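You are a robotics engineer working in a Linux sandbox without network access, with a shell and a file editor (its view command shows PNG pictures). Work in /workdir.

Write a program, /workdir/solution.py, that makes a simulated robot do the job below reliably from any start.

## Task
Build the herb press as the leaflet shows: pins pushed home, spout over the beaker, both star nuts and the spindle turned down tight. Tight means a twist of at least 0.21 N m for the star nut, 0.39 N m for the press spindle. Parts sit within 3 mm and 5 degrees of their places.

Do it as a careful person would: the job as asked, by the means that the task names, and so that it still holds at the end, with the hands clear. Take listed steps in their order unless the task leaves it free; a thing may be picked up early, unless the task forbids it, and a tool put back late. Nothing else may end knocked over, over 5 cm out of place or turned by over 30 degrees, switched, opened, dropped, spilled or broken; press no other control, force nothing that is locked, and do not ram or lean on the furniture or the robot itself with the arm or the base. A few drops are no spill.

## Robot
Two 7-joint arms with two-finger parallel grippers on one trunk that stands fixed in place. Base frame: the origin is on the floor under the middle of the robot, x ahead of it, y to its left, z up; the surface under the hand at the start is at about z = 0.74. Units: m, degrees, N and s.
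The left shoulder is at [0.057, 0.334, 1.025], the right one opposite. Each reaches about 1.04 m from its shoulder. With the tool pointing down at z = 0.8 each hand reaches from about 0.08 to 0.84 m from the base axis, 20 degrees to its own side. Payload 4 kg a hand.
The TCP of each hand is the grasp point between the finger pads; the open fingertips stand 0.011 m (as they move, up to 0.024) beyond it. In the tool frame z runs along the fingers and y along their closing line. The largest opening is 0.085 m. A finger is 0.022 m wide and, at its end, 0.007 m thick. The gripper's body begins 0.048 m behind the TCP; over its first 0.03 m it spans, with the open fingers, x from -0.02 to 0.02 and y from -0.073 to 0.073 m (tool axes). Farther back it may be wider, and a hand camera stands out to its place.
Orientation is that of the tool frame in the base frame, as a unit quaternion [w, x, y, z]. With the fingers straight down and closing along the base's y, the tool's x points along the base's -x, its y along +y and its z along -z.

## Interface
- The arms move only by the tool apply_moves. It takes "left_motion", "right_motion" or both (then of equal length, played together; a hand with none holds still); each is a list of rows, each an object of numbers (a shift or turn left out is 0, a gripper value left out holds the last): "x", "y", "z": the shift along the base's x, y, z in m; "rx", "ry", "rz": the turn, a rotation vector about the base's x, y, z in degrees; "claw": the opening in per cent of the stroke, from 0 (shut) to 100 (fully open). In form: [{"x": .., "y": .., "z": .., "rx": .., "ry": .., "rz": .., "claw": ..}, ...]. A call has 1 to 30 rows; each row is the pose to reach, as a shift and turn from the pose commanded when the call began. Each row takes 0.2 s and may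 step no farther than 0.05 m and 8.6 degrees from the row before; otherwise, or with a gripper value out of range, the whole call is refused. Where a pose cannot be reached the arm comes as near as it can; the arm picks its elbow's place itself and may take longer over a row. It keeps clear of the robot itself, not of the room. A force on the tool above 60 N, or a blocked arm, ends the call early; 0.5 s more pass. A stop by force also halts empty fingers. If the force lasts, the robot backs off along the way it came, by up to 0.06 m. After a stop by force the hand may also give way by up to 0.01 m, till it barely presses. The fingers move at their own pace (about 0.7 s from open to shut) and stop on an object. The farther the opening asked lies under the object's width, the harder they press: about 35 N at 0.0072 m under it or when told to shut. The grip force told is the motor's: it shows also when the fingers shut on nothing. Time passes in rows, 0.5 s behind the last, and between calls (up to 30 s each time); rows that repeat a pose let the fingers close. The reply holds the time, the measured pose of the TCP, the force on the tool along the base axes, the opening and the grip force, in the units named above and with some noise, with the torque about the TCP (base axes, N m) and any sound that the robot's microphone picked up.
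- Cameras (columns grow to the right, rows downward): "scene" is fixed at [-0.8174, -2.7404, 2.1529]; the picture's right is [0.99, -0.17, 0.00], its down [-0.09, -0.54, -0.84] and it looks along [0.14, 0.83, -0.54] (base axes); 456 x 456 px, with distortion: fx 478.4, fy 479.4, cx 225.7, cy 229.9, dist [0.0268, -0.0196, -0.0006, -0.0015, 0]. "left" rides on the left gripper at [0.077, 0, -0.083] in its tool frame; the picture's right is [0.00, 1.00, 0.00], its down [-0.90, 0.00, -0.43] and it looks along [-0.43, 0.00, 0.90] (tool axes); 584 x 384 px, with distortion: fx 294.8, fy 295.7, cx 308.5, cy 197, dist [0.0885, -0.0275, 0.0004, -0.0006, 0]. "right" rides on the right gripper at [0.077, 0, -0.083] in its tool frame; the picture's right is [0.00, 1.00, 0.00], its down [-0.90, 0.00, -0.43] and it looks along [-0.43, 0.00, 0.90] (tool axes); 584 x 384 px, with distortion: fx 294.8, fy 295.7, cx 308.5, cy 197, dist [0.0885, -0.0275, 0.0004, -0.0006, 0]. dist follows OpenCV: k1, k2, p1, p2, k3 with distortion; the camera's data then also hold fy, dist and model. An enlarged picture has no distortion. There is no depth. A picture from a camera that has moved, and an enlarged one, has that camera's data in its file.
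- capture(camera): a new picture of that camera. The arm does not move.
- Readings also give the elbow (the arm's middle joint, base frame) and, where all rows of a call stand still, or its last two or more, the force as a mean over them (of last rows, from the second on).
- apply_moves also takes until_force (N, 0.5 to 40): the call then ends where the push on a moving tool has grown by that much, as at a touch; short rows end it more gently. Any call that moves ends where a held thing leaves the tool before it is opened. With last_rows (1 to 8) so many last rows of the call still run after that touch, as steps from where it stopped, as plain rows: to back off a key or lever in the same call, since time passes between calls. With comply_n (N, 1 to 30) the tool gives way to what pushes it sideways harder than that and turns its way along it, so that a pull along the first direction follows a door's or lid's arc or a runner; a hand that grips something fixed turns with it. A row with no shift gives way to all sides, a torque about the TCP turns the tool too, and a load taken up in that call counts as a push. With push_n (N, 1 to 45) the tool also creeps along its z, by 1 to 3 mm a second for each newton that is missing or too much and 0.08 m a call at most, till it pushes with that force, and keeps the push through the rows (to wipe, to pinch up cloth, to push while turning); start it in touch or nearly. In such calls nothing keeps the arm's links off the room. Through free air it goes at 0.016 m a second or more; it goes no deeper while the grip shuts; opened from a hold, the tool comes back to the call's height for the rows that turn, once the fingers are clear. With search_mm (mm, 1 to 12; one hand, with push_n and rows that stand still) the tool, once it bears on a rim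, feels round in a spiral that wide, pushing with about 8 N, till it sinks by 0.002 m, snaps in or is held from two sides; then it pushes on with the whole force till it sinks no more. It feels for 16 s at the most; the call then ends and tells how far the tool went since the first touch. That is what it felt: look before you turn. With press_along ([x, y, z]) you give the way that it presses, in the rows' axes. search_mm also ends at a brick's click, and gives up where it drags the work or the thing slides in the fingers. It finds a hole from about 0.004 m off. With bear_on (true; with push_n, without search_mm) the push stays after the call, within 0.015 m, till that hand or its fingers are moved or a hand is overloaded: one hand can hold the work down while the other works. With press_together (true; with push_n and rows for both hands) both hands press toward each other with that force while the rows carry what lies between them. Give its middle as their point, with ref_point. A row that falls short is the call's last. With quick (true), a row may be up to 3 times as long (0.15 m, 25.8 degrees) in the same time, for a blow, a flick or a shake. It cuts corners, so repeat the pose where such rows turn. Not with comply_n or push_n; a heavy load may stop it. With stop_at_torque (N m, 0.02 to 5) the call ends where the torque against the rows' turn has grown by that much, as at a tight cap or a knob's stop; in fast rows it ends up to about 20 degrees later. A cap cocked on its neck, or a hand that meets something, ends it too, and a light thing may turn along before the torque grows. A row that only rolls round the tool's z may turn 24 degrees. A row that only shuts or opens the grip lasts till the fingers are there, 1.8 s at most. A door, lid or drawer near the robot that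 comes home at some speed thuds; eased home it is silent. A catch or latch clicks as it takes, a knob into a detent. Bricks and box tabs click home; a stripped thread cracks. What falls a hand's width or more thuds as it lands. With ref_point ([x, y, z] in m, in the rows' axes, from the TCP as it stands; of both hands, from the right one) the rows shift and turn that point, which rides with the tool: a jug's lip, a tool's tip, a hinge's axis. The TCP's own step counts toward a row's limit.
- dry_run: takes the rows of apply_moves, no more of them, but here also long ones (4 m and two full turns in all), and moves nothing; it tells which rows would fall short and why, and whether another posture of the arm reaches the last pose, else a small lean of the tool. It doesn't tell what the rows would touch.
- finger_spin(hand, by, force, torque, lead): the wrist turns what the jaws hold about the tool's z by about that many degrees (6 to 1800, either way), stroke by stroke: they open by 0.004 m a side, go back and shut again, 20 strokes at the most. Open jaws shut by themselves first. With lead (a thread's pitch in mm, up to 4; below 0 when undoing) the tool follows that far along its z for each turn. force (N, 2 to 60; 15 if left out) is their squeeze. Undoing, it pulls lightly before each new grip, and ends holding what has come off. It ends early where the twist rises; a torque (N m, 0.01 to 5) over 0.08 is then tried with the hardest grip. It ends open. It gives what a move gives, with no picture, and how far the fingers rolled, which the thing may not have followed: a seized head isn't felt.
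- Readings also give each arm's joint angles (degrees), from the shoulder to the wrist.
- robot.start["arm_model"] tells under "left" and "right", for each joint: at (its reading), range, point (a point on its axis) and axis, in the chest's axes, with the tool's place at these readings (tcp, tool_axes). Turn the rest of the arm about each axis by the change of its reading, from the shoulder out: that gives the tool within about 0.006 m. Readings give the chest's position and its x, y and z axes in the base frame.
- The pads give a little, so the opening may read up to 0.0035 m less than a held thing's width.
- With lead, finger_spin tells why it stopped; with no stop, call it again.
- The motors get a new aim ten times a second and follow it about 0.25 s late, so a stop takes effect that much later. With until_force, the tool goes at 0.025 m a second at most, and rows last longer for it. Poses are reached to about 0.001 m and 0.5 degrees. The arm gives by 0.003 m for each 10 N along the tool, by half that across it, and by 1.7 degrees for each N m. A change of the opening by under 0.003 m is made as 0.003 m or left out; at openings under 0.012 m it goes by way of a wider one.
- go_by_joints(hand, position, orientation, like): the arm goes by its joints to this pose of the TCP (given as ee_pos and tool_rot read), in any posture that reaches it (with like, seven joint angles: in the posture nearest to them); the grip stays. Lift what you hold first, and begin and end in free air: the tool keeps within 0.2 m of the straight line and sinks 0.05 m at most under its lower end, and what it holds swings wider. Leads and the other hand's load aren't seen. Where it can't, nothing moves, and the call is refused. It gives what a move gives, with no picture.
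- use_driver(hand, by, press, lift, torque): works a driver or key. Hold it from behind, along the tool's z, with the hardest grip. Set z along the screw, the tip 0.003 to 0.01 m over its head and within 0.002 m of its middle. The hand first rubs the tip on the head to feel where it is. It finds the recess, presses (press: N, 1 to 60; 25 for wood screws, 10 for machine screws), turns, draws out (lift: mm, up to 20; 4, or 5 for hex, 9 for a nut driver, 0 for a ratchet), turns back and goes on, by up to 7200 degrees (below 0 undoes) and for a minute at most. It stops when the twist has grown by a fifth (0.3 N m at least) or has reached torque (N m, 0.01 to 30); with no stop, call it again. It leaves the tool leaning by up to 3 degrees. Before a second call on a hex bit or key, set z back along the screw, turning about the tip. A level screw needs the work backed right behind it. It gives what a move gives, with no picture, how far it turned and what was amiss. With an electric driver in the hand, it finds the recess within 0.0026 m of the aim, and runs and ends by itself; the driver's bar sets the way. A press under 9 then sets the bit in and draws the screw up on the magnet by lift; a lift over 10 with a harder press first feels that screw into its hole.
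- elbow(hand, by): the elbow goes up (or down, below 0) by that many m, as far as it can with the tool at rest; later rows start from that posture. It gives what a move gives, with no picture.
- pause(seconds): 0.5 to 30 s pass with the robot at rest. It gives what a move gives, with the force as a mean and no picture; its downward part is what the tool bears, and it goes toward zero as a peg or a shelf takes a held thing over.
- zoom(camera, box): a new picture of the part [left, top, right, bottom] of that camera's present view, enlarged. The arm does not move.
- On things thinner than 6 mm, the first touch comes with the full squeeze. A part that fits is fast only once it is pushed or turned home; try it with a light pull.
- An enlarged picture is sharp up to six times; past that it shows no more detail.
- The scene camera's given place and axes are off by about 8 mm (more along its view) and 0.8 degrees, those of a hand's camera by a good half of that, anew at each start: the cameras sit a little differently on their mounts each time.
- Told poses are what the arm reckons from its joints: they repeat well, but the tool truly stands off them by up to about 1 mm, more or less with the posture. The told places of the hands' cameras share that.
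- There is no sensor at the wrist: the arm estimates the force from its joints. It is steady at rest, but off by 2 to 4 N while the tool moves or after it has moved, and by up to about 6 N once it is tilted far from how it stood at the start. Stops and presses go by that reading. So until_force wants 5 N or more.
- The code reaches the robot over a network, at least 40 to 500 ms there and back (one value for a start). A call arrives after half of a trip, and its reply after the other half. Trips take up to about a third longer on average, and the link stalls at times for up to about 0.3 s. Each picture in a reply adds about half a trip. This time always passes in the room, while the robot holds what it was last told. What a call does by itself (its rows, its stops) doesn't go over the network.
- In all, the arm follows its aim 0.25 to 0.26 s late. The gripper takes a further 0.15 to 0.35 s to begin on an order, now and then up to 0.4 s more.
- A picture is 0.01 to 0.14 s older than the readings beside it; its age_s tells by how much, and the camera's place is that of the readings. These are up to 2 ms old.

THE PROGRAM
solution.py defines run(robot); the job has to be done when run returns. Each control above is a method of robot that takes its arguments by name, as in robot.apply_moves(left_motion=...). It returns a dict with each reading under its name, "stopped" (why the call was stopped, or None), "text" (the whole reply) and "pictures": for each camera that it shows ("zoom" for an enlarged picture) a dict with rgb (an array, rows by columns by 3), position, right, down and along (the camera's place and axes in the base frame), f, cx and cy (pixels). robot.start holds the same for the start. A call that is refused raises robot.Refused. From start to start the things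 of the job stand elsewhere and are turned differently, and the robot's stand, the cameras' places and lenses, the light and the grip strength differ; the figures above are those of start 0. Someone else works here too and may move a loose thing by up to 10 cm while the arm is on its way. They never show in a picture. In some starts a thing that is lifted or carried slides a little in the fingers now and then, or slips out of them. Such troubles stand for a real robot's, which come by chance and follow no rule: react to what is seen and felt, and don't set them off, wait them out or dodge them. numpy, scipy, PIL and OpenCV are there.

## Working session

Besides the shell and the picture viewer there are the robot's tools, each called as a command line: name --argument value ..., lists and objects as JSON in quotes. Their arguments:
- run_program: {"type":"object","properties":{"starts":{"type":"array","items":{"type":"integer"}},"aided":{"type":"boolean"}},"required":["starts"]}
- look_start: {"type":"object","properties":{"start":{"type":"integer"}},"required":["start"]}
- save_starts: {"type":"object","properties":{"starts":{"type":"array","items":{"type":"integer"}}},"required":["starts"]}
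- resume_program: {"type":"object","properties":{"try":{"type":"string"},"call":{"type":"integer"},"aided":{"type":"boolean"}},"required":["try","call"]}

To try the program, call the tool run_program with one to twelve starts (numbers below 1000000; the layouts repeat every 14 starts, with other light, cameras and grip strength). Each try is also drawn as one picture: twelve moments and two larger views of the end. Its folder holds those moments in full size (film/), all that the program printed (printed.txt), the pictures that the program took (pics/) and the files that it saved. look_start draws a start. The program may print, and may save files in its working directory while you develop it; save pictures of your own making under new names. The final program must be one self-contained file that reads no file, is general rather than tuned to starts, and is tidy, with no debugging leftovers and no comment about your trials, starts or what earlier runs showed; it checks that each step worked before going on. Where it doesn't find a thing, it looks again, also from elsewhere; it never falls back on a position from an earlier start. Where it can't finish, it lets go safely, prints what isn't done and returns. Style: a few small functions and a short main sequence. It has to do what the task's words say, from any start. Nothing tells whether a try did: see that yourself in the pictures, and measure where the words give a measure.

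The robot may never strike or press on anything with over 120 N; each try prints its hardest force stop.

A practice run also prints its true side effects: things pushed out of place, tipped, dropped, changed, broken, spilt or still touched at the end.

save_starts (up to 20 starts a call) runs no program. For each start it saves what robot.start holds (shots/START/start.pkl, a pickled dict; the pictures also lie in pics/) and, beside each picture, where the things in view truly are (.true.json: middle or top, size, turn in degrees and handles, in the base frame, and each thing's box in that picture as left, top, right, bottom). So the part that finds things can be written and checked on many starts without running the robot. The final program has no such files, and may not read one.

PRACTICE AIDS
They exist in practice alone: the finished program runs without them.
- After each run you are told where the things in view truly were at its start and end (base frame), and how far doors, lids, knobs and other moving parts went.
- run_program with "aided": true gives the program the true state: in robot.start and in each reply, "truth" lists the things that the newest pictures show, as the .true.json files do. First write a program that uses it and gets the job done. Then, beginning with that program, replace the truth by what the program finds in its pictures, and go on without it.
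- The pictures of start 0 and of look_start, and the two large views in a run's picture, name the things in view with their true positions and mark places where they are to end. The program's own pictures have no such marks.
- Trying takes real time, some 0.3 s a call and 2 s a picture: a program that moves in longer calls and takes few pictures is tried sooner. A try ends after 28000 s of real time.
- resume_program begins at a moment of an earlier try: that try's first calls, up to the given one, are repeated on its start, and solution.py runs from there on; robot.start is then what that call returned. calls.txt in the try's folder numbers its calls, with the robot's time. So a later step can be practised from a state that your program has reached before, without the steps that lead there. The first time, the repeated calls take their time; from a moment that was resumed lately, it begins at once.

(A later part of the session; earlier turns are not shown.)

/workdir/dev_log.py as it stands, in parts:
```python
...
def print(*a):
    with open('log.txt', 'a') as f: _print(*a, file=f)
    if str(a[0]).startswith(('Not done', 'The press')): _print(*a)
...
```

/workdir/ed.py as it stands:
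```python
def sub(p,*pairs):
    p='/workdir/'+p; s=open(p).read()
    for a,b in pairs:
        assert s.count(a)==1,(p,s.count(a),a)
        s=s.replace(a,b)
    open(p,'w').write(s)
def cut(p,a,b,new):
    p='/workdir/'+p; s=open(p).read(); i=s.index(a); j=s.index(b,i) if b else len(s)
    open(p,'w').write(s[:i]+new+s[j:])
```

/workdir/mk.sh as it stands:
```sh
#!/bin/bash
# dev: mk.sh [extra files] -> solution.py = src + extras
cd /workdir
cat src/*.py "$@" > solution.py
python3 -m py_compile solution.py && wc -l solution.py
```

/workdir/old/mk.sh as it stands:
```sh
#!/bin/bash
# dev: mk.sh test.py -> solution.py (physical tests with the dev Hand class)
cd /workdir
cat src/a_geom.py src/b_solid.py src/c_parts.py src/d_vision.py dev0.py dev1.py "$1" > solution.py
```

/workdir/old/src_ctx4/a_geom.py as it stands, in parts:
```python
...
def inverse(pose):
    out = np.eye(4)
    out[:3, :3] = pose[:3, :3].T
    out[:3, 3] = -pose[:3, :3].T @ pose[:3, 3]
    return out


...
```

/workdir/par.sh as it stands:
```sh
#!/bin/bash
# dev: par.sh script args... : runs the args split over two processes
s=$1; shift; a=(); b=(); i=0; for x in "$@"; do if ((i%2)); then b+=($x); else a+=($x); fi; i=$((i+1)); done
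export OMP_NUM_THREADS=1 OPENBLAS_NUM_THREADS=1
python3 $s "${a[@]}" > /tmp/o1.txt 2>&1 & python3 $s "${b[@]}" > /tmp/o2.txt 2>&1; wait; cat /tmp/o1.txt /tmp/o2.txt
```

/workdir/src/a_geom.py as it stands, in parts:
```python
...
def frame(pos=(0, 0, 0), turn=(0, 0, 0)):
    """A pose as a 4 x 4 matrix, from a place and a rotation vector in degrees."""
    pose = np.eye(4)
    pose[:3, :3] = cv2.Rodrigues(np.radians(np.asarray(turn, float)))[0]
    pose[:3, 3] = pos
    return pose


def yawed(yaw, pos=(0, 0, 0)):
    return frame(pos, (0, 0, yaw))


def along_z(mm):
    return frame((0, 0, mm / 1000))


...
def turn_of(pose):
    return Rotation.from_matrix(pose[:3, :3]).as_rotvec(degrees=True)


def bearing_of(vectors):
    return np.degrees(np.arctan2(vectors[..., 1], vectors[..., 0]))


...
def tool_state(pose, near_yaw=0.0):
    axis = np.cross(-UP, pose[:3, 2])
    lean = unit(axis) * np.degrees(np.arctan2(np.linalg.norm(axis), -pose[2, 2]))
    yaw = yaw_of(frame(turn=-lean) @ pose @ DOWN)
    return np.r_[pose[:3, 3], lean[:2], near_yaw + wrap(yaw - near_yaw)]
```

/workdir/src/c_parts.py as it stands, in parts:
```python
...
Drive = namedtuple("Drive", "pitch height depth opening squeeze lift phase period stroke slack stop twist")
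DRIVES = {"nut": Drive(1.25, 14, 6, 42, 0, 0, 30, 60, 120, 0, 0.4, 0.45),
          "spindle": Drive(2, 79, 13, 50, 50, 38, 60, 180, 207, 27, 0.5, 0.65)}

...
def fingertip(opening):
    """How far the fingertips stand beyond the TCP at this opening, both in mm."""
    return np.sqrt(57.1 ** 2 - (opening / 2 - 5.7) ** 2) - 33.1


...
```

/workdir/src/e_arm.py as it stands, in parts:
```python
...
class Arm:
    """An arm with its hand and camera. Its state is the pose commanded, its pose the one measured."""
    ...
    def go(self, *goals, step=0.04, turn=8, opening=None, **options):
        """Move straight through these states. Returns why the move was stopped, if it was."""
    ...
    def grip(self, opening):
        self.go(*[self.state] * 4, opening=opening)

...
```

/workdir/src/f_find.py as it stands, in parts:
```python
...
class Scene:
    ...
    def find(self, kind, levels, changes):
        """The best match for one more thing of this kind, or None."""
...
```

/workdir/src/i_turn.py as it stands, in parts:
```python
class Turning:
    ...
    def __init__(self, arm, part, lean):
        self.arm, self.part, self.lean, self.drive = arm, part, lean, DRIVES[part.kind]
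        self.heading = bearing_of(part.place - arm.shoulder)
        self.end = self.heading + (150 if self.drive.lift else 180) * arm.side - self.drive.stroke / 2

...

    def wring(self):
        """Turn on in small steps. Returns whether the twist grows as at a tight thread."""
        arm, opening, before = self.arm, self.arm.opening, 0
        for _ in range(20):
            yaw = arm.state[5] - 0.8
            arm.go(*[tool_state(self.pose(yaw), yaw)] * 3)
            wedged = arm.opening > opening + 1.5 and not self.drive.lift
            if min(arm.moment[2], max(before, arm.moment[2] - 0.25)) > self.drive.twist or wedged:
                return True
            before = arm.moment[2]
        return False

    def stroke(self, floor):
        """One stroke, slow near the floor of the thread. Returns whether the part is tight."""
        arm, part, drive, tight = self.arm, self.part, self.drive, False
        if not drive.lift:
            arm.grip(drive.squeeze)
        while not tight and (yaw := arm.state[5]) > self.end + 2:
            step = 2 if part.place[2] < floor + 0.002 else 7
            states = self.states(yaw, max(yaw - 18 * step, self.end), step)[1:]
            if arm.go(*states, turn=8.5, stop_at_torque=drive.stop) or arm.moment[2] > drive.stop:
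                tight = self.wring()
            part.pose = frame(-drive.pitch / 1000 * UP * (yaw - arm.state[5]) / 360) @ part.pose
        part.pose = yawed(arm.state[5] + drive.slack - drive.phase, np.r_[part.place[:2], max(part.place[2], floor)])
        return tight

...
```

```bash
cd /workdir; grep -n "wring\|TIGHT\|stop_at" runs/041_start102/log.txt runs/041_start101/log.txt runs/041_start103/log.txt | cut -c1-170 | sed 's/runs.041_//'
```

```text
start102/log.txt:91:[c723 t1203 p137] stop {'stop_at_torque': 0.4} stopped in row 6 (left hand): the torque grew by the amount asked; the commanded pose is now t
start102/log.txt:92:[c736 t1220 p137]  wring True nut 0.36 0.40 0.46 0.38 0.30 0.40 0.57 0.57 w 28.8
start102/log.txt:93:[c736 t1220 p137] TIGHT nut left lean 0 over floor 0.3
start101/log.txt:97:[c640 t1040 p147] stop {'stop_at_torque': 0.4} stopped in row 17 (left hand): the torque grew by the amount asked; the commanded pose is now 
start101/log.txt:98:[c660 t1066 p147]  wring False nut -0.06 -0.15 -0.13 -0.10 -0.08 -0.10 -0.11 -0.06 w 28.5
start101/log.txt:99:[c669 t1088 p147] stop {'stop_at_torque': 0.4} stopped in row 9 (left hand): the torque grew by the amount asked; the commanded pose is now t
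start101/log.txt:100:[c689 t1113 p147]  wring False nut -0.19 -0.16 -0.14 -0.18 -0.18 -0.27 -0.25 -0.25 w 28.5
start101/log.txt:101:[c699 t1144 p147] stop {'stop_at_torque': 0.4} stopped in row 19 (left hand): the torque grew by the amount asked; the commanded pose is now
start101/log.txt:102:[c719 t1169 p147]  wring False nut -0.13 -0.13 -0.21 -0.11 -0.13 -0.17 -0.17 -0.14 w 28.9
start101/log.txt:103:[c746 t1245 p147] stop {'stop_at_torque': 0.4} stopped in row 19 (left hand): the torque grew by the amount asked; the commanded pose is now
start101/log.txt:104:[c766 t1272 p147]  wring False nut -0.13 -0.10 -0.06 0.01 0.03 0.05 0.12 0.15 w 28.5
start101/log.txt:105:[c887 t1622 p147] stop {'stop_at_torque': 0.4} stopped in row 10 (left hand): the torque grew by the amount asked; the commanded pose is now
start101/log.txt:106:[c907 t1647 p147]  wring False nut 0.36 0.25 0.25 0.28 0.40 0.46 0.36 0.48 w 29.3
start101/log.txt:107:[c909 t1655 p147] stop {'stop_at_torque': 0.4} stopped in row 14 (left hand): the torque grew by the amount asked; the commanded pose is now
start101/log.txt:108:[c913 t1660 p147]  wring True nut 0.36 0.48 -0.17 -0.10 0.04 0.37 0.48 0.55 w 28.9
start101/log.txt:109:[c913 t1660 p147] TIGHT nut left lean 25 over floor 0.5
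start101/log.txt:122:[c1049 t1935 p162] stop {'stop_at_torque': 0.4} stopped in row 3 (right hand): the torque grew by the amount asked; the commanded pose is no
start101/log.txt:123:[c1069 t1960 p162]  wring False nut 0.11 0.06 0.23 0.10 0.20 0.04 0.00 -0.01 w 28.5
start101/log.txt:124:[c1110 t2067 p162] stop {'stop_at_torque': 0.4} stopped in row 14 (right hand): the torque grew by the amount asked; the commanded pose is n
start101/log.txt:125:[c1130 t2092 p162]  wring False nut 0.20 0.26 0.21 0.15 0.29 0.18 0.14 0.10 w 28.5
start101/log.txt:126:[c1177 t2218 p162] stop {'stop_at_torque': 0.4} stopped in row 13 (right hand): the torque grew by the amount asked; the commanded pose is n
start101/log.txt:127:[c1197 t2243 p162]  wring False nut 0.17 0.24 0.36 0.38 0.37 0.29 0.29 0.19 w 28.5
start101/log.txt:128:[c1198 t2245 p162] stop {'stop_at_torque': 0.4} stopped in row 4 (right hand): the torque grew by the amount asked; the commanded pose is no
start101/log.txt:129:[c1208 t2257 p162]  wring True nut 0.44 0.46 0.44 0.42 0.48 0.37 0.53 0.51 w 28.9
start101/log.txt:130:[c1208 t2257 p162] TIGHT nut right lean 12 over floor 0.9
start101/log.txt:141:[c1378 t2668 p177] stop {'stop_at_torque': 0.5} stopped in row 8 (right hand): the torque grew by the amount asked; the commanded pose is no
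start101/log.txt:142:[c1388 t2682 p177]  wring True spindle 0.44 -0.01 -0.07 0.23 0.43 0.65 0.34 1.39 w 52.8
start101/log.txt:143:[c1388 t2682 p177] TIGHT spindle right lean 18 over floor 0.0
start103/log.txt:100:[c830 t1705 p154] stop {'stop_at_torque': 0.4} stopped in row 8 (left hand): the torque grew by the amount asked; the commanded pose is now 
start103/log.txt:101:[c845 t1728 p154]  wring True nut 0.20 0.13 0.19 0.17 0.27 0.26 0.48 0.49 w 28.8
start103/log.txt:102:[c845 t1728 p154] TIGHT nut left lean 6 over floor 1.1
start103/log.txt:114:[c1047 t2173 p171] stop {'stop_at_torque': 0.4} stopped in row 14 (right hand): the torque grew by the amount asked; the commanded pose is n
start103/log.txt:115:[c1050 t2177 p171]  wring True nut 0.16 0.16 0.14 0.16 0.05 0.24 0.62 0.46 w 28.5
start103/log.txt:116:[c1050 t2177 p171] TIGHT nut right lean 0 over floor 1.1
start103/log.txt:127:[c1234 t2643 p186] stop {'stop_at_torque': 0.5} stopped in row 9 (right hand): the torque grew by the amount asked; the commanded pose is no
start103/log.txt:128:[c1244 t2658 p186]  wring True spindle 0.56 0.64 0.57 0.65 0.63 0.63 0.69 0.67 w 51.2
start103/log.txt:129:[c1244 t2658 p186] TIGHT spindle right lean 6 over floor 0.0
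```

```bash
cd /workdir && cat t/probe.py | head -30; sed -n 1205,1212p runs/041_start101/calls.txt | cut -c1-200; grep "p162\|p164" runs/041_start101/log.txt | grep observe | cut -c1-200
cat > t/probe2.py <<'E'

# ---- dev: turn on from where a try called the part tight
def run(robot):
    robot.start['pictures'] = {n: robot.capture(camera=n)['pictures'][n] for n in ('left', 'right')}
    arm = Arm(robot, HAND_NAME, 1 if HAND_NAME == 'left' else -1)
    centre, start, yaw = np.array(CENTRE), arm.pose, arm.state[5]
    for k in range(1, COUNT):
        pose = yawed(-STEP * k, centre) @ frame(-centre) @ start
        arm.go(*[tool_state(pose, arm.state[5])] * 3)
        print('%.1f lag %.2f M %.2f w %.1f' % (STEP * k, turn_of(arm.pose @ inverse(pose))[2], arm.moment[2], arm.opening), arm.force.round(1), arm.moment[:2].round(2))
        if arm.opening > 32.5 and arm.opening < 40 or arm.moment[2] > 1.3: break
E
echo "HAND_NAME, CENTRE, STEP, COUNT = 'right', (0.698, -0.1292, 0.93), 1.5, 40" > t/cfg2.py; ./mk.sh t/cfg2.py t/probe2.py
```

```text
def run(robot):
    robot.start['pictures'] = {n: robot.capture(camera=n)['pictures'][n] for n in ('left', 'right')}
    job = Job(robot); left, right = job.arms
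    right.travel(np.r_[right.state[:2], 1.08, right.state[3:]], step=0.012)
    right.cruise(np.array([0.45, -0.42, 1.1, 0, 0, -180]), 85)
    stud = np.array([0.598, 0.1805, 0.9305])
    left.travel(np.r_[left.state[:2], 1.1, left.state[3:]], step=0.02)
    for yaw, xs in ((0, (-31, -36, -42, -50, -60)), (180, (31, 37, 44, 54, 66, 80, 96, 106))):
        left.cruise(np.array([0.53, 0.2, 1.05, 0, 0, yaw]), 85); left.settle_elbow()
        for x in xs:
            out = []
            for y in (0, 15, 25, 35, 45, 55) + ((-30,) if abs(x) == 36 else ()):
                R = tool_pose(np.array([0, 0, 0, 0, 0, yaw]))[:3, :3]
                p = stud - R @ np.array([x, y * (-1 if yaw == 0 else 1), 0]) / 1000
                left.travel(np.r_[p[:2], left.state[2], 0, 0, yaw], step=0.01) if left.state[2] > 1 else left.travel(np.r_[p[:2], 0.89, 0, 0, yaw], step=0.01)
                left.travel(np.r_[p[:2], 0.89, 0, 0, yaw], step=0.012)
                hit = left.feel(tool_pose(np.r_[p[:2], 0.803 if y >= 0 else 0.83, 0, 0, yaw]), 0.003, 6)
                out.append('%d:%s%.0f' % (y, '' if hit else '>', (stud[2] - left.pose[2, 3]) * 1000))
                left.travel(np.r_[left.state[:2], 0.89, 0, 0, yaw], step=0.012)
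                if not hit and y >= 25 and abs(x) != 36: break
            print('x', x, ' '.join(out))
        left.travel(np.r_[left.state[:2], 1.05, 0, 0, yaw], step=0.02)
1205 2254.0 s apply_moves
1206 2255.2 s apply_moves
1207 2256.5 s apply_moves
1208 2257.8 s apply_moves
1209 2258.6 s apply_moves
1210 2260.5 s apply_moves
1211 2261.3 s apply_moves
1212 2263.0 s apply_moves
[c981 t1775 p162]  observe 0.84 base 0.91 [ 1.3 -0.3 -0.1 -0.1 -1.4 -0.2] base [698.68 -49.93] -0.03
[c1216 t2265 p164]  observe 0.81 base 0.91 [-0.1  0.8 -0.2 -0.   0.5  1.2] base [698.68 -50.17] -0.09
1420 solution.py
```

resume_program --try "041_start101" --call 1208

```text
start 101: the program ran to its end; ended at 2290 s after 27 calls; force stops 0; side effects: press nut1 is still touched; picture: runs/042_start101/film.png
truly, at the start (base frame, m): steel upright middle [0.781, 0.338, 0.838], turned -108.0 degrees; locking pin middle [0.595, -0.398, 0.757], turned -104.0 degrees; steel upright middle [0.763, 0.286, 0.838], turned -108.0 degrees; locking pin middle [0.582, -0.452, 0.757], turned -104.0 degrees; small beaker middle [0.521, -0.138, 0.765], turned 174.0 degrees; juice pan middle [0.769, -0.258, 0.756], turned 100.0 degrees; perforated basket middle [0.745, -0.457, 0.775], turned 59.0 degrees; pressure plate middle [0.597, -0.24, 0.756], turned 86.0 degrees; press crossbar middle [0.495, 0.121, 0.748], turned -116.0 degrees; star nut middle [0.497, -0.047, 0.75], turned 135.0 degrees; star nut middle [0.541, 0.267, 0.75], turned -81.0 degrees; press spindle middle [0.804, 0.007, 0.751], turned 84.0 degrees; pin cradle middle [0.583, -0.425, 0.749], turned -103.0 degrees; herb press base middle [0.666, -0.05, 0.774], turned -90.0 degrees; drilled rest middle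 [0.754, 0.258, 0.76], turned -108.0 degrees
truly, at the end (base frame, m): steel upright middle [0.698, -0.129, 0.841], turned -92.0 degrees; locking pin middle [0.687, 0.03, 0.774], turned -91.0 degrees; steel upright middle [0.698, 0.03, 0.841], turned -92.0 degrees; locking pin middle [0.686, -0.129, 0.774], turned -90.0 degrees; small beaker middle [0.609, -0.05, 0.776], turned -147.0 degrees; juice pan middle [0.682, -0.05, 0.816], turned -90.0 degrees; perforated basket middle [0.699, -0.05, 0.846], turned 108.0 degrees; pressure plate middle [0.699, -0.05, 0.882], turned 16.0 degrees; press crossbar middle [0.697, -0.05, 0.912], turned -90.0 degrees; star nut middle [0.698, 0.03, 0.93], turned -173.0 degrees; star nut middle [0.697, -0.129, 0.93], turned -48.0 degrees; press spindle middle [0.508, -0.349, 0.751], turned -180.0 degrees; herb press base middle [0.666, -0.05, 0.774], turned -90.0 degrees; leaflet middle [0.975, -0.042, 0.873], turned -89.0 degrees; drilled rest middle [0.754, 0.258, 0.76], turned -108.0 degrees; pin cradle middle [0.583, -0.424, 0.749], turned -103.0 degrees
1.5 lag -0.03 M 0.55 w 28.9 [ 1.7 -4.7  2.5] [-0.11  0.1 ]
3.0 lag -0.08 M 0.55 w 28.9 [ 1.7 -6.   2.3] [0.17 0.4 ]
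4.5 lag 0.02 M 0.70 w 28.9 [ 1.3 -4.8  2.2] [-0.07  0.18]
6.0 lag 0.10 M 0.67 w 28.9 [ 0.7 -5.2  2.4] [-0.05 -0.04]
7.5 lag -0.05 M 0.54 w 28.9 [ 1.7 -4.4  2.4] [-0.35  0.11]
9.0 lag 0.05 M 0.75 w 28.9 [ 1.4 -5.2  1.5] [-0.14 -0.08]
10.5 lag 0.39 M 0.57 w 28.9 [ 1.8 -5.   2.3] [-0.25  0.22]
12.0 lag -0.09 M 0.79 w 28.9 [ 1.5 -6.   1.3] [0.09 0.15]
13.5 lag 0.37 M 0.43 w 29.3 [ 0.1 -4.9  2.8] [-0.36  0.26]
15.0 lag 0.00 M 0.68 w 29.3 [ 1.3 -5.1  1.6] [-0.2  0.2]
16.5 lag 0.11 M 0.37 w 29.6 [ 2.  -4.9  0.7] [-0.28  0.11]
18.0 lag -0.12 M 0.58 w 30.0 [ 2.  -5.2  2.5] [-0.29  0.26]
19.5 lag -0.00 M 0.78 w 30.4 [ 2.5 -5.2  1.3] [-0.15  0.1 ]
21.0 lag -0.12 M 0.49 w 30.4 [ 3.3 -2.9  1.1] [-0.43  0.2 ]
22.5 lag 0.13 M 0.43 w 30.8 [ 3.2 -3.4  1.7] [0.04 0.1 ]
24.0 lag -0.12 M 0.53 w 31.2 [ 2.  -4.4  2.6] [-0.31  0.23]
25.5 lag -0.22 M 0.40 w 31.2 [ 3.3 -2.8  1.9] [-0.38  0.3 ]
27.0 lag 0.01 M 0.34 w 31.5 [ 2.4 -2.7  1.8] [-0.34  0.27]
28.5 lag -0.21 M 0.47 w 31.5 [ 1.2 -4.3  2.5] [-0.21  0.28]
30.0 lag -0.12 M 0.41 w 31.9 [ 1.8 -3.6  0.9] [-0.28  0.26]
31.5 lag 0.03 M 0.69 w 31.9 [ 2.2 -4.2  0.6] [-0.29  0.42]
33.0 lag -0.22 M 0.39 w 32.3 [ 0.7 -4.7  1.1] [-0.22  0.28]
34.5 lag -0.13 M 0.46 w 32.3 [ 1.3 -4.3  0.1] [-0.26 -0.03]
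36.0 lag -0.11 M 0.66 w 32.3 [ 0.6 -5.1  1.4] [-0.16  0.2 ]
37.5 lag -0.24 M 0.37 w 32.7 [ 1.  -5.2  0.1] [ 0.03 -0.06]
```

```bash
cd /workdir && cat > t/probe3.py <<'E'

# ---- dev: turn the spindle on from where a try called it tight
def run(robot):
    robot.start['pictures'] = {n: robot.capture(camera=n)['pictures'][n] for n in ('left', 'right')}
    arm = min((Arm(robot, 'left', 1), Arm(robot, 'right', -1)), key=lambda a: abs(a.pose[1, 3]))
    start = arm.pose; centre = (start @ along_z(fingertip(50) - 13))[:3, 3]; high = 0
    for k in range(1, 32):
        pose = yawed(-1.2 * k, centre) @ frame(-centre) @ start
        why = arm.go(*[tool_state(pose, arm.state[5])] * 3)
        print('%.1f lag %.2f M %.2f w %.1f' % (1.2 * k, turn_of(arm.pose @ inverse(pose))[2], arm.moment[2], arm.opening), arm.force.round(1), (why or '')[25:55])
        high = high + 1 if arm.moment[2] > 1.1 else 0
        if high > 1: break
E
./mk.sh t/probe3.py; cat /tmp/fall_all.txt | tail -9 | cut -c1-150
```

```text
1420 solution.py
040_start5:26 156s  upright [690 267 838] t0 s0.73 err 2/0 nut [414 -69 750] t0 s0.88 nut [410 258 750] t0 s0.83 
040_start5:50 113s  upright [632  13 840] t0 s0.76 err 2/0 nut [414 -69 750] t0 s0.89 
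040_start5:76 211s  pin [ 493 -199  749] t86 s0.87 err 1/4 nut [414 -69 750] t0 s0.89 nut [410 258 750] t0 s0.81 
040_start5:100 212s  pin [ 469 -220  749] t86 s0.85 err 0/4 nut [414 -69 750] t0 s0.89 nut [410 258 750] t0 s0.81 
040_start5:132 213s  beaker [ 387 -152  767] t0 s0.74 err 2/0 nut [414 -69 750] t0 s0.89 nut [410 258 750] t0 s0.83 
040_start5:156 299s  pan [ 430 -106  760] t9 s0.70 err 1/2 nut [396  -3 750] t0 s0.84 nut [410 258 750] t0 s0.82 
040_start5:182 13s  basket [ 671 -149  787] t72 s0.88 err 2/0 
040_start5:208 6s  plate [ 415 -225  756] t0 s0.87 err 1/0 
040_start5:232 6s  crossbar [522 166 748] t0 s0.89 err 1/0 
```

resume_program --try "041_start104" --call 1142

```text
start 104: the program ran to its end; ended at 2394 s after 6 calls; force stops 0; side effects: press spindle is still touched; picture: runs/043_start104/film.png
truly, at the start (base frame, m): steel upright middle [0.649, 0.308, 0.838], turned -83.0 degrees; locking pin middle [0.473, -0.368, 0.757], turned -83.0 degrees; steel upright middle [0.656, 0.254, 0.838], turned -83.0 degrees; locking pin middle [0.48, -0.424, 0.757], turned -83.0 degrees; small beaker middle [0.478, -0.209, 0.765], turned 112.0 degrees; juice pan middle [0.681, -0.294, 0.756], turned 124.0 degrees; perforated basket middle [0.702, -0.563, 0.775], turned -115.0 degrees; pressure plate middle [0.44, -0.112, 0.756], turned -146.0 degrees; press crossbar middle [0.442, 0.083, 0.748], turned 106.0 degrees; star nut middle [0.564, 0.255, 0.75], turned 95.0 degrees; press spindle middle [0.456, 0.288, 0.751], turned 47.0 degrees; drilled rest middle [0.66, 0.224, 0.76], turned -83.0 degrees; herb press base middle [0.616, -0.05, 0.774], turned -90.0 degrees; pin cradle middle [0.471, -0.397, 0.749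], turned -83.0 degrees; leaflet middle [0.844, 0.041, 0.873], turned -85.0 degrees
truly, at the end (base frame, m): steel upright middle [0.648, -0.13, 0.841], turned -92.0 degrees; locking pin middle [0.637, 0.03, 0.774], turned -91.0 degrees; steel upright middle [0.648, 0.03, 0.841], turned -92.0 degrees; locking pin middle [0.637, -0.129, 0.774], turned -91.0 degrees; small beaker middle [0.559, -0.05, 0.776], turned -13.0 degrees; juice pan middle [0.631, -0.049, 0.816], turned -90.0 degrees; perforated basket middle [0.648, -0.05, 0.846], turned -54.0 degrees; pressure plate middle [0.648, -0.049, 0.882], turned -16.0 degrees; press crossbar middle [0.649, -0.05, 0.912], turned 90.0 degrees; star nut middle [0.649, 0.03, 0.93], turned 17.0 degrees; star nut middle [0.648, -0.129, 0.93], turned -1.0 degrees; press spindle middle [0.649, -0.05, 0.943], turned 15.0 degrees; herb press base middle [0.616, -0.05, 0.774], turned -90.0 degrees; leaflet middle [0.844, 0.041, 0.873], turned -85.0 degrees; drilled rest middle [0.66, 0.224, 0.76], turned -83.0 degrees
1.2 lag -1.76 M 1.18 w 54.4 [-1.6  2.5 -1.6] and): the held thing left the 
2.4 lag 1.23 M 0.65 w 50.8 [-1.9 -0.3 -1. ] and): the held thing left the 
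3.6 lag 2.00 M 1.27 w 51.2 [-0.1 -0.7 -2.4] 
4.8 lag 2.08 M 1.40 w 52.8 [-1.9 -0.8 -2.2]
```

resume_program --try "041_start98" --call 1159

```text
start 98: the program ran to its end; ended at 2344 s after 12 calls; force stops 0; side effects: press spindle is still touched; picture: runs/044_start98/film.png
truly, at the start (base frame, m): steel upright middle [0.653, 0.509, 0.838], turned -81.0 degrees; locking pin middle [0.478, -0.28, 0.757], turned -109.0 degrees; steel upright middle [0.662, 0.454, 0.838], turned -81.0 degrees; locking pin middle [0.46, -0.333, 0.757], turned -109.0 degrees; small beaker middle [0.415, -0.013, 0.765], turned 7.0 degrees; juice pan middle [0.591, -0.12, 0.756], turned -95.0 degrees; perforated basket middle [0.611, -0.251, 0.775], turned 106.0 degrees; pressure plate middle [0.438, -0.144, 0.756], turned -110.0 degrees; press crossbar middle [0.374, 0.134, 0.748], turned -102.0 degrees; star nut middle [0.599, 0.266, 0.75], turned -150.0 degrees; star nut middle [0.773, 0.265, 0.75], turned 130.0 degrees; press spindle middle [0.502, 0.419, 0.751], turned -108.0 degrees; pin cradle middle [0.464, -0.305, 0.749], turned -109.0 degrees; herb press base middle [0.566, 0.1, 0.774], turned -90.0 degrees; drilled rest middle [0.667, 0.425, 0.76], turned -81.0 degrees
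truly, at the end (base frame, m): steel upright middle [0.598, 0.02, 0.841], turned -92.0 degrees; locking pin middle [0.587, 0.18, 0.774], turned -91.0 degrees; steel upright middle [0.599, 0.18, 0.841], turned 88.0 degrees; locking pin middle [0.587, 0.02, 0.774], turned -91.0 degrees; small beaker middle [0.508, 0.1, 0.776], turned 138.0 degrees; juice pan middle [0.582, 0.1, 0.816], turned -91.0 degrees; perforated basket middle [0.599, 0.1, 0.846], turned 57.0 degrees; pressure plate middle [0.599, 0.101, 0.882], turned 171.0 degrees; press crossbar middle [0.599, 0.1, 0.912], turned -90.0 degrees; star nut middle [0.599, 0.18, 0.93], turned 46.0 degrees; star nut middle [0.598, 0.02, 0.93], turned 74.0 degrees; press spindle middle [0.599, 0.1, 0.943], turned -5.0 degrees; herb press base middle [0.566, 0.1, 0.774], turned -90.0 degrees; leaflet middle [0.85, 0.012, 0.873], turned -86.0 degrees; pin cradle middle [0.464, -0.303, 0.749], turned -109.0 degrees; drilled rest middle [0.667, 0.425, 0.76], turned -81.0 degrees
1.2 lag 0.34 M 0.63 w 47.6 [1.1 2.2 1.3] 
2.4 lag 0.41 M 0.66 w 47.6 [0.8 2.1 1.9] 
3.6 lag 0.16 M 0.77 w 47.6 [1.  2.6 1.3] 
4.8 lag 0.03 M 0.79 w 47.6 [0.3 2.8 0.2] 
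6.0 lag 0.46 M 0.80 w 47.6 [-0.5  2.6  0.8] 
7.2 lag 0.22 M 0.76 w 47.6 [0.8 3.1 1.4] 
8.4 lag 0.15 M 0.77 w 47.9 [1.  3.2 0.4] 
9.6 lag 0.10 M 0.99 w 47.9 [0.9 1.7 1.2] 
10.8 lag 0.79 M 1.24 w 48.6 [0.9 2.1 1.2] 
12.0 lag 1.42 M 1.86 w 49.7 [1.5 1.6 0.8]
```

```bash
cd /workdir && cat > /tmp/e6.py <<'E'
from ed import *
cut('src/i_turn.py','    def wring(self):','    def stroke(','''    def wedged(self):
        """Whether the part resists so much that its corners force the gripping fingers apart."""
        return not self.drive.lift and self.arm.opening > self.width + 1.2

    def wring(self):
        """Turn on in small steps while the part resists. Returns whether the twist grows as at a tight thread."""
        arm, twists = self.arm, [0]
        while arm.state[5] > self.end - 16 and (len(twists) < 12 or len(twists) < 60 and np.mean(twists[-6:]) > 0.22):
            yaw = arm.state[5] - 0.8
            arm.go(*[tool_state(self.pose(yaw), yaw)] * 3)
            twists.append(arm.moment[2])
            if min(twists[-1], max(twists[-2], twists[-1] - 0.3)) > self.drive.twist or self.wedged():
                return True
        return False

''')
sub('src/i_turn.py',('''            arm.grip(drive.squeeze)
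        while''','''            arm.grip(drive.squeeze)
            self.width = arm.opening
        while'''),
('''            if arm.go(*states, turn=8.5, stop_at_torque=drive.stop) or arm.moment[2] > drive.stop:
''','''            if arm.go(*states, turn=8.5, stop_at_torque=drive.stop) or arm.moment[2] > drive.stop or self.wedged():
'''),
('''        self.heading = bearing_of(part.place - arm.shoulder)
''','''        self.heading, self.width = bearing_of(part.place - arm.shoulder), self.drive.opening
'''))
sub('src/c_parts.py',('120, 0, 0.4, 0.45)','120, 0, 0.4, 0.62)'),('207, 27, 0.5, 0.65)','207, 27, 0.5, 0.8)'))
E
python3 /tmp/e6.py
(timeout 575 ./par.sh dry.py 0 1 2 3 4 5 6 7 8 9 10 11 12 13 | grep -v "^   prep\|turn (" | cut -c1-200)
```

```text
(no output)
```

```bash
cd /workdir; pgrep -af dry.py; grep -c wedged src/i_turn.py; cat /tmp/o1.txt /tmp/o2.txt | grep -v "^   prep\|turn (" | cut -c1-200
```

```text
3
layout 0
   11spindle      spindle  left  w16 cost 2.4 [545. 409.] [  2.  -1. 161.] [105.  48.  45. -13.] -> [485. 302.] [ 0. -0. 60.] [107.  46.  44.  80.]
   11spindle      spindle  left  w16 cost 12.2 [485. 302.] [-26.  15. 240.] [ 85.   3.  62. -51.] -> [597. 100.] [-55.  -0.  90.] [ 84. -37.  58. 110.]
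   ok 70+50s [] {}
layout 2
   11spindle      spindle  left  w16 cost 2.7 [734. 337.] [-1. -4. 72.] [60. 28. 59. 91.] -> [507. 444.] [ 0.  5. 90.] [99. 36. 50. 68.]
   11spindle      spindle  left  w16 cost 12.3 [507. 444.] [30. -0. 90.] [105.  68.  66.  24.] -> [647. 100.] [-53. -14. 105.] [ 89. -43.  44. 106.]
   ok 53+46s [] {}
layout 4
   11spindle      spindle  right w16 cost 12.3 [302.   2.] [ 11.  28. -22.] [ 95.   0.  53. 123.] -> [547.  50.] [  53.   14. -255.] [ 77. -36.  61. -73.]
   ok 19+27s [] {}
layout 6
   11spindle      spindle  left  w16 cost 12.7 [423. 320.] [ 22.  20. 137.] [89. 37. 75. -3.] -> [647. -50.] [-54. -10. 100.] [ 81. -43.  39.  98.]
   ok 17+23s [] {}
layout 8
   11spindle      spindle  left  w16 cost 3.6 [678. 116.] [ -0. -15. 175.] [ 68.  42.  47. -41.] -> [479. 228.] [-13.   7.  60.] [106.  25.  40.  87.]
   11spindle      spindle  left  w16 cost 12.3 [479. 228.] [ 26. -15.  60.] [112.  72.  68.  18.] -> [597. -50.] [-55.  -0.  90.] [ 82. -41.  47. 103.]
   ok 49+40s [] {}
layout 10
   5pan           pan      right w4 cost 4.3 [ 787. -192.] [ -0.  -0. -87.] [43. 26. 73. 71.] -> [ 500. -167.] [  -0.    0. -150.] [103.  41.  46. -33.]
layout 1
   11spindle      spindle  left  w16 cost 12.4 [495. 516.] [ 17.  25. 146.] [69. 42. 83. 17.] -> [598. 100.] [-55.  -0.  90.] [ 84. -37.  58. 110.]
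   ok 17+23s [] {}
layout 3
   5pan           pan      right w4 cost 3.3 [ 752. -261.] [   0.    0. -260.] [  59.   28.   65. -101.] -> [ 700. -304.] [   0.    0. -210.] [ 67.  29.  61. -46.]
   8crossbar      crossbar right w34 cost 12.2 [495. 121.] [  11.   -5. -116.] [88. 35. 37. -6.] -> [698. -51.] [ 12.  -0. -90.] [39. 13. 82. 66.]
   11spindle      spindle  right w16 cost 12.2 [ 508. -395.] [-30.   0. -90.] [102.  64.  67.  23.] -> [698. -51.] [  53.  -14. -105.] [ 77. -40.  45.  98.]
   ok 117+53s [] {}
layout 5
   ok 17+24s [] {}
layout 7
   11spindle      spindle  left  w16 cost 14.1 [759. 462.] [-27. -14. 113.] [44. -6. 65. 97.] -> [647.  50.] [-55.  -5. 275.] [ 78. -38.  53. -76.]
   ok 17+23s [] {}
layout 9
   11spindle      spindle  left  w16 cost 12.8 [449. 348.] [ -3.  30. 181.] [ 73.  20.  81. -14.] -> [548.  -0.] [-54.   9.  80.] [ 84. -37.  57. 110.]
   ok 22+29s [] {}
layout 11
   2pin           pin      right w18 cost 14.6 [ 421. -394.] [  -0.  -10. -182.] [135.  85.  43. -74.] -> [581.  29.] [  15.  -10. -181.] [ 90.  35.  32. -60.]
   11spindle      spindle  left  w16 cost 13.3 [833. 271.] [  1. -30. 175.] [ 79.  68.  28. -53.] -> [598. -51.] [-55.  -5. 275.] [ 87. -44.  40. -77.]
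   ok 18+25s [] {}
layout 13
   8crossbar      crossbar left  w34 cost 24.5 [830. 308.] [ -0. -10. 268.] [ 28.  27.  70. -96.] -> [507. 110.] [ 0. 10. 90.] [84. 24. 58. 47.]
   11spindle      spindle  left  w16 cost 16.2 [501. 471.] [  6.  30. 179.] [55. 31. 93. -5.] -> [697.  50.] [-54. -10. 100.] [ 71. -37.  52.  98.]
   ok 22+24s [] {'8crossbar': 2.2}
```

```bash
cd /workdir && cp -r src old/src_ctx10c && ./mk.sh dev_log.py && (OMP_NUM_THREADS=1 nice python3 dry.py 10 12 > /tmp/dry.txt 2>&1 &); echo ok
```

```text
1506 solution.py
ok
```

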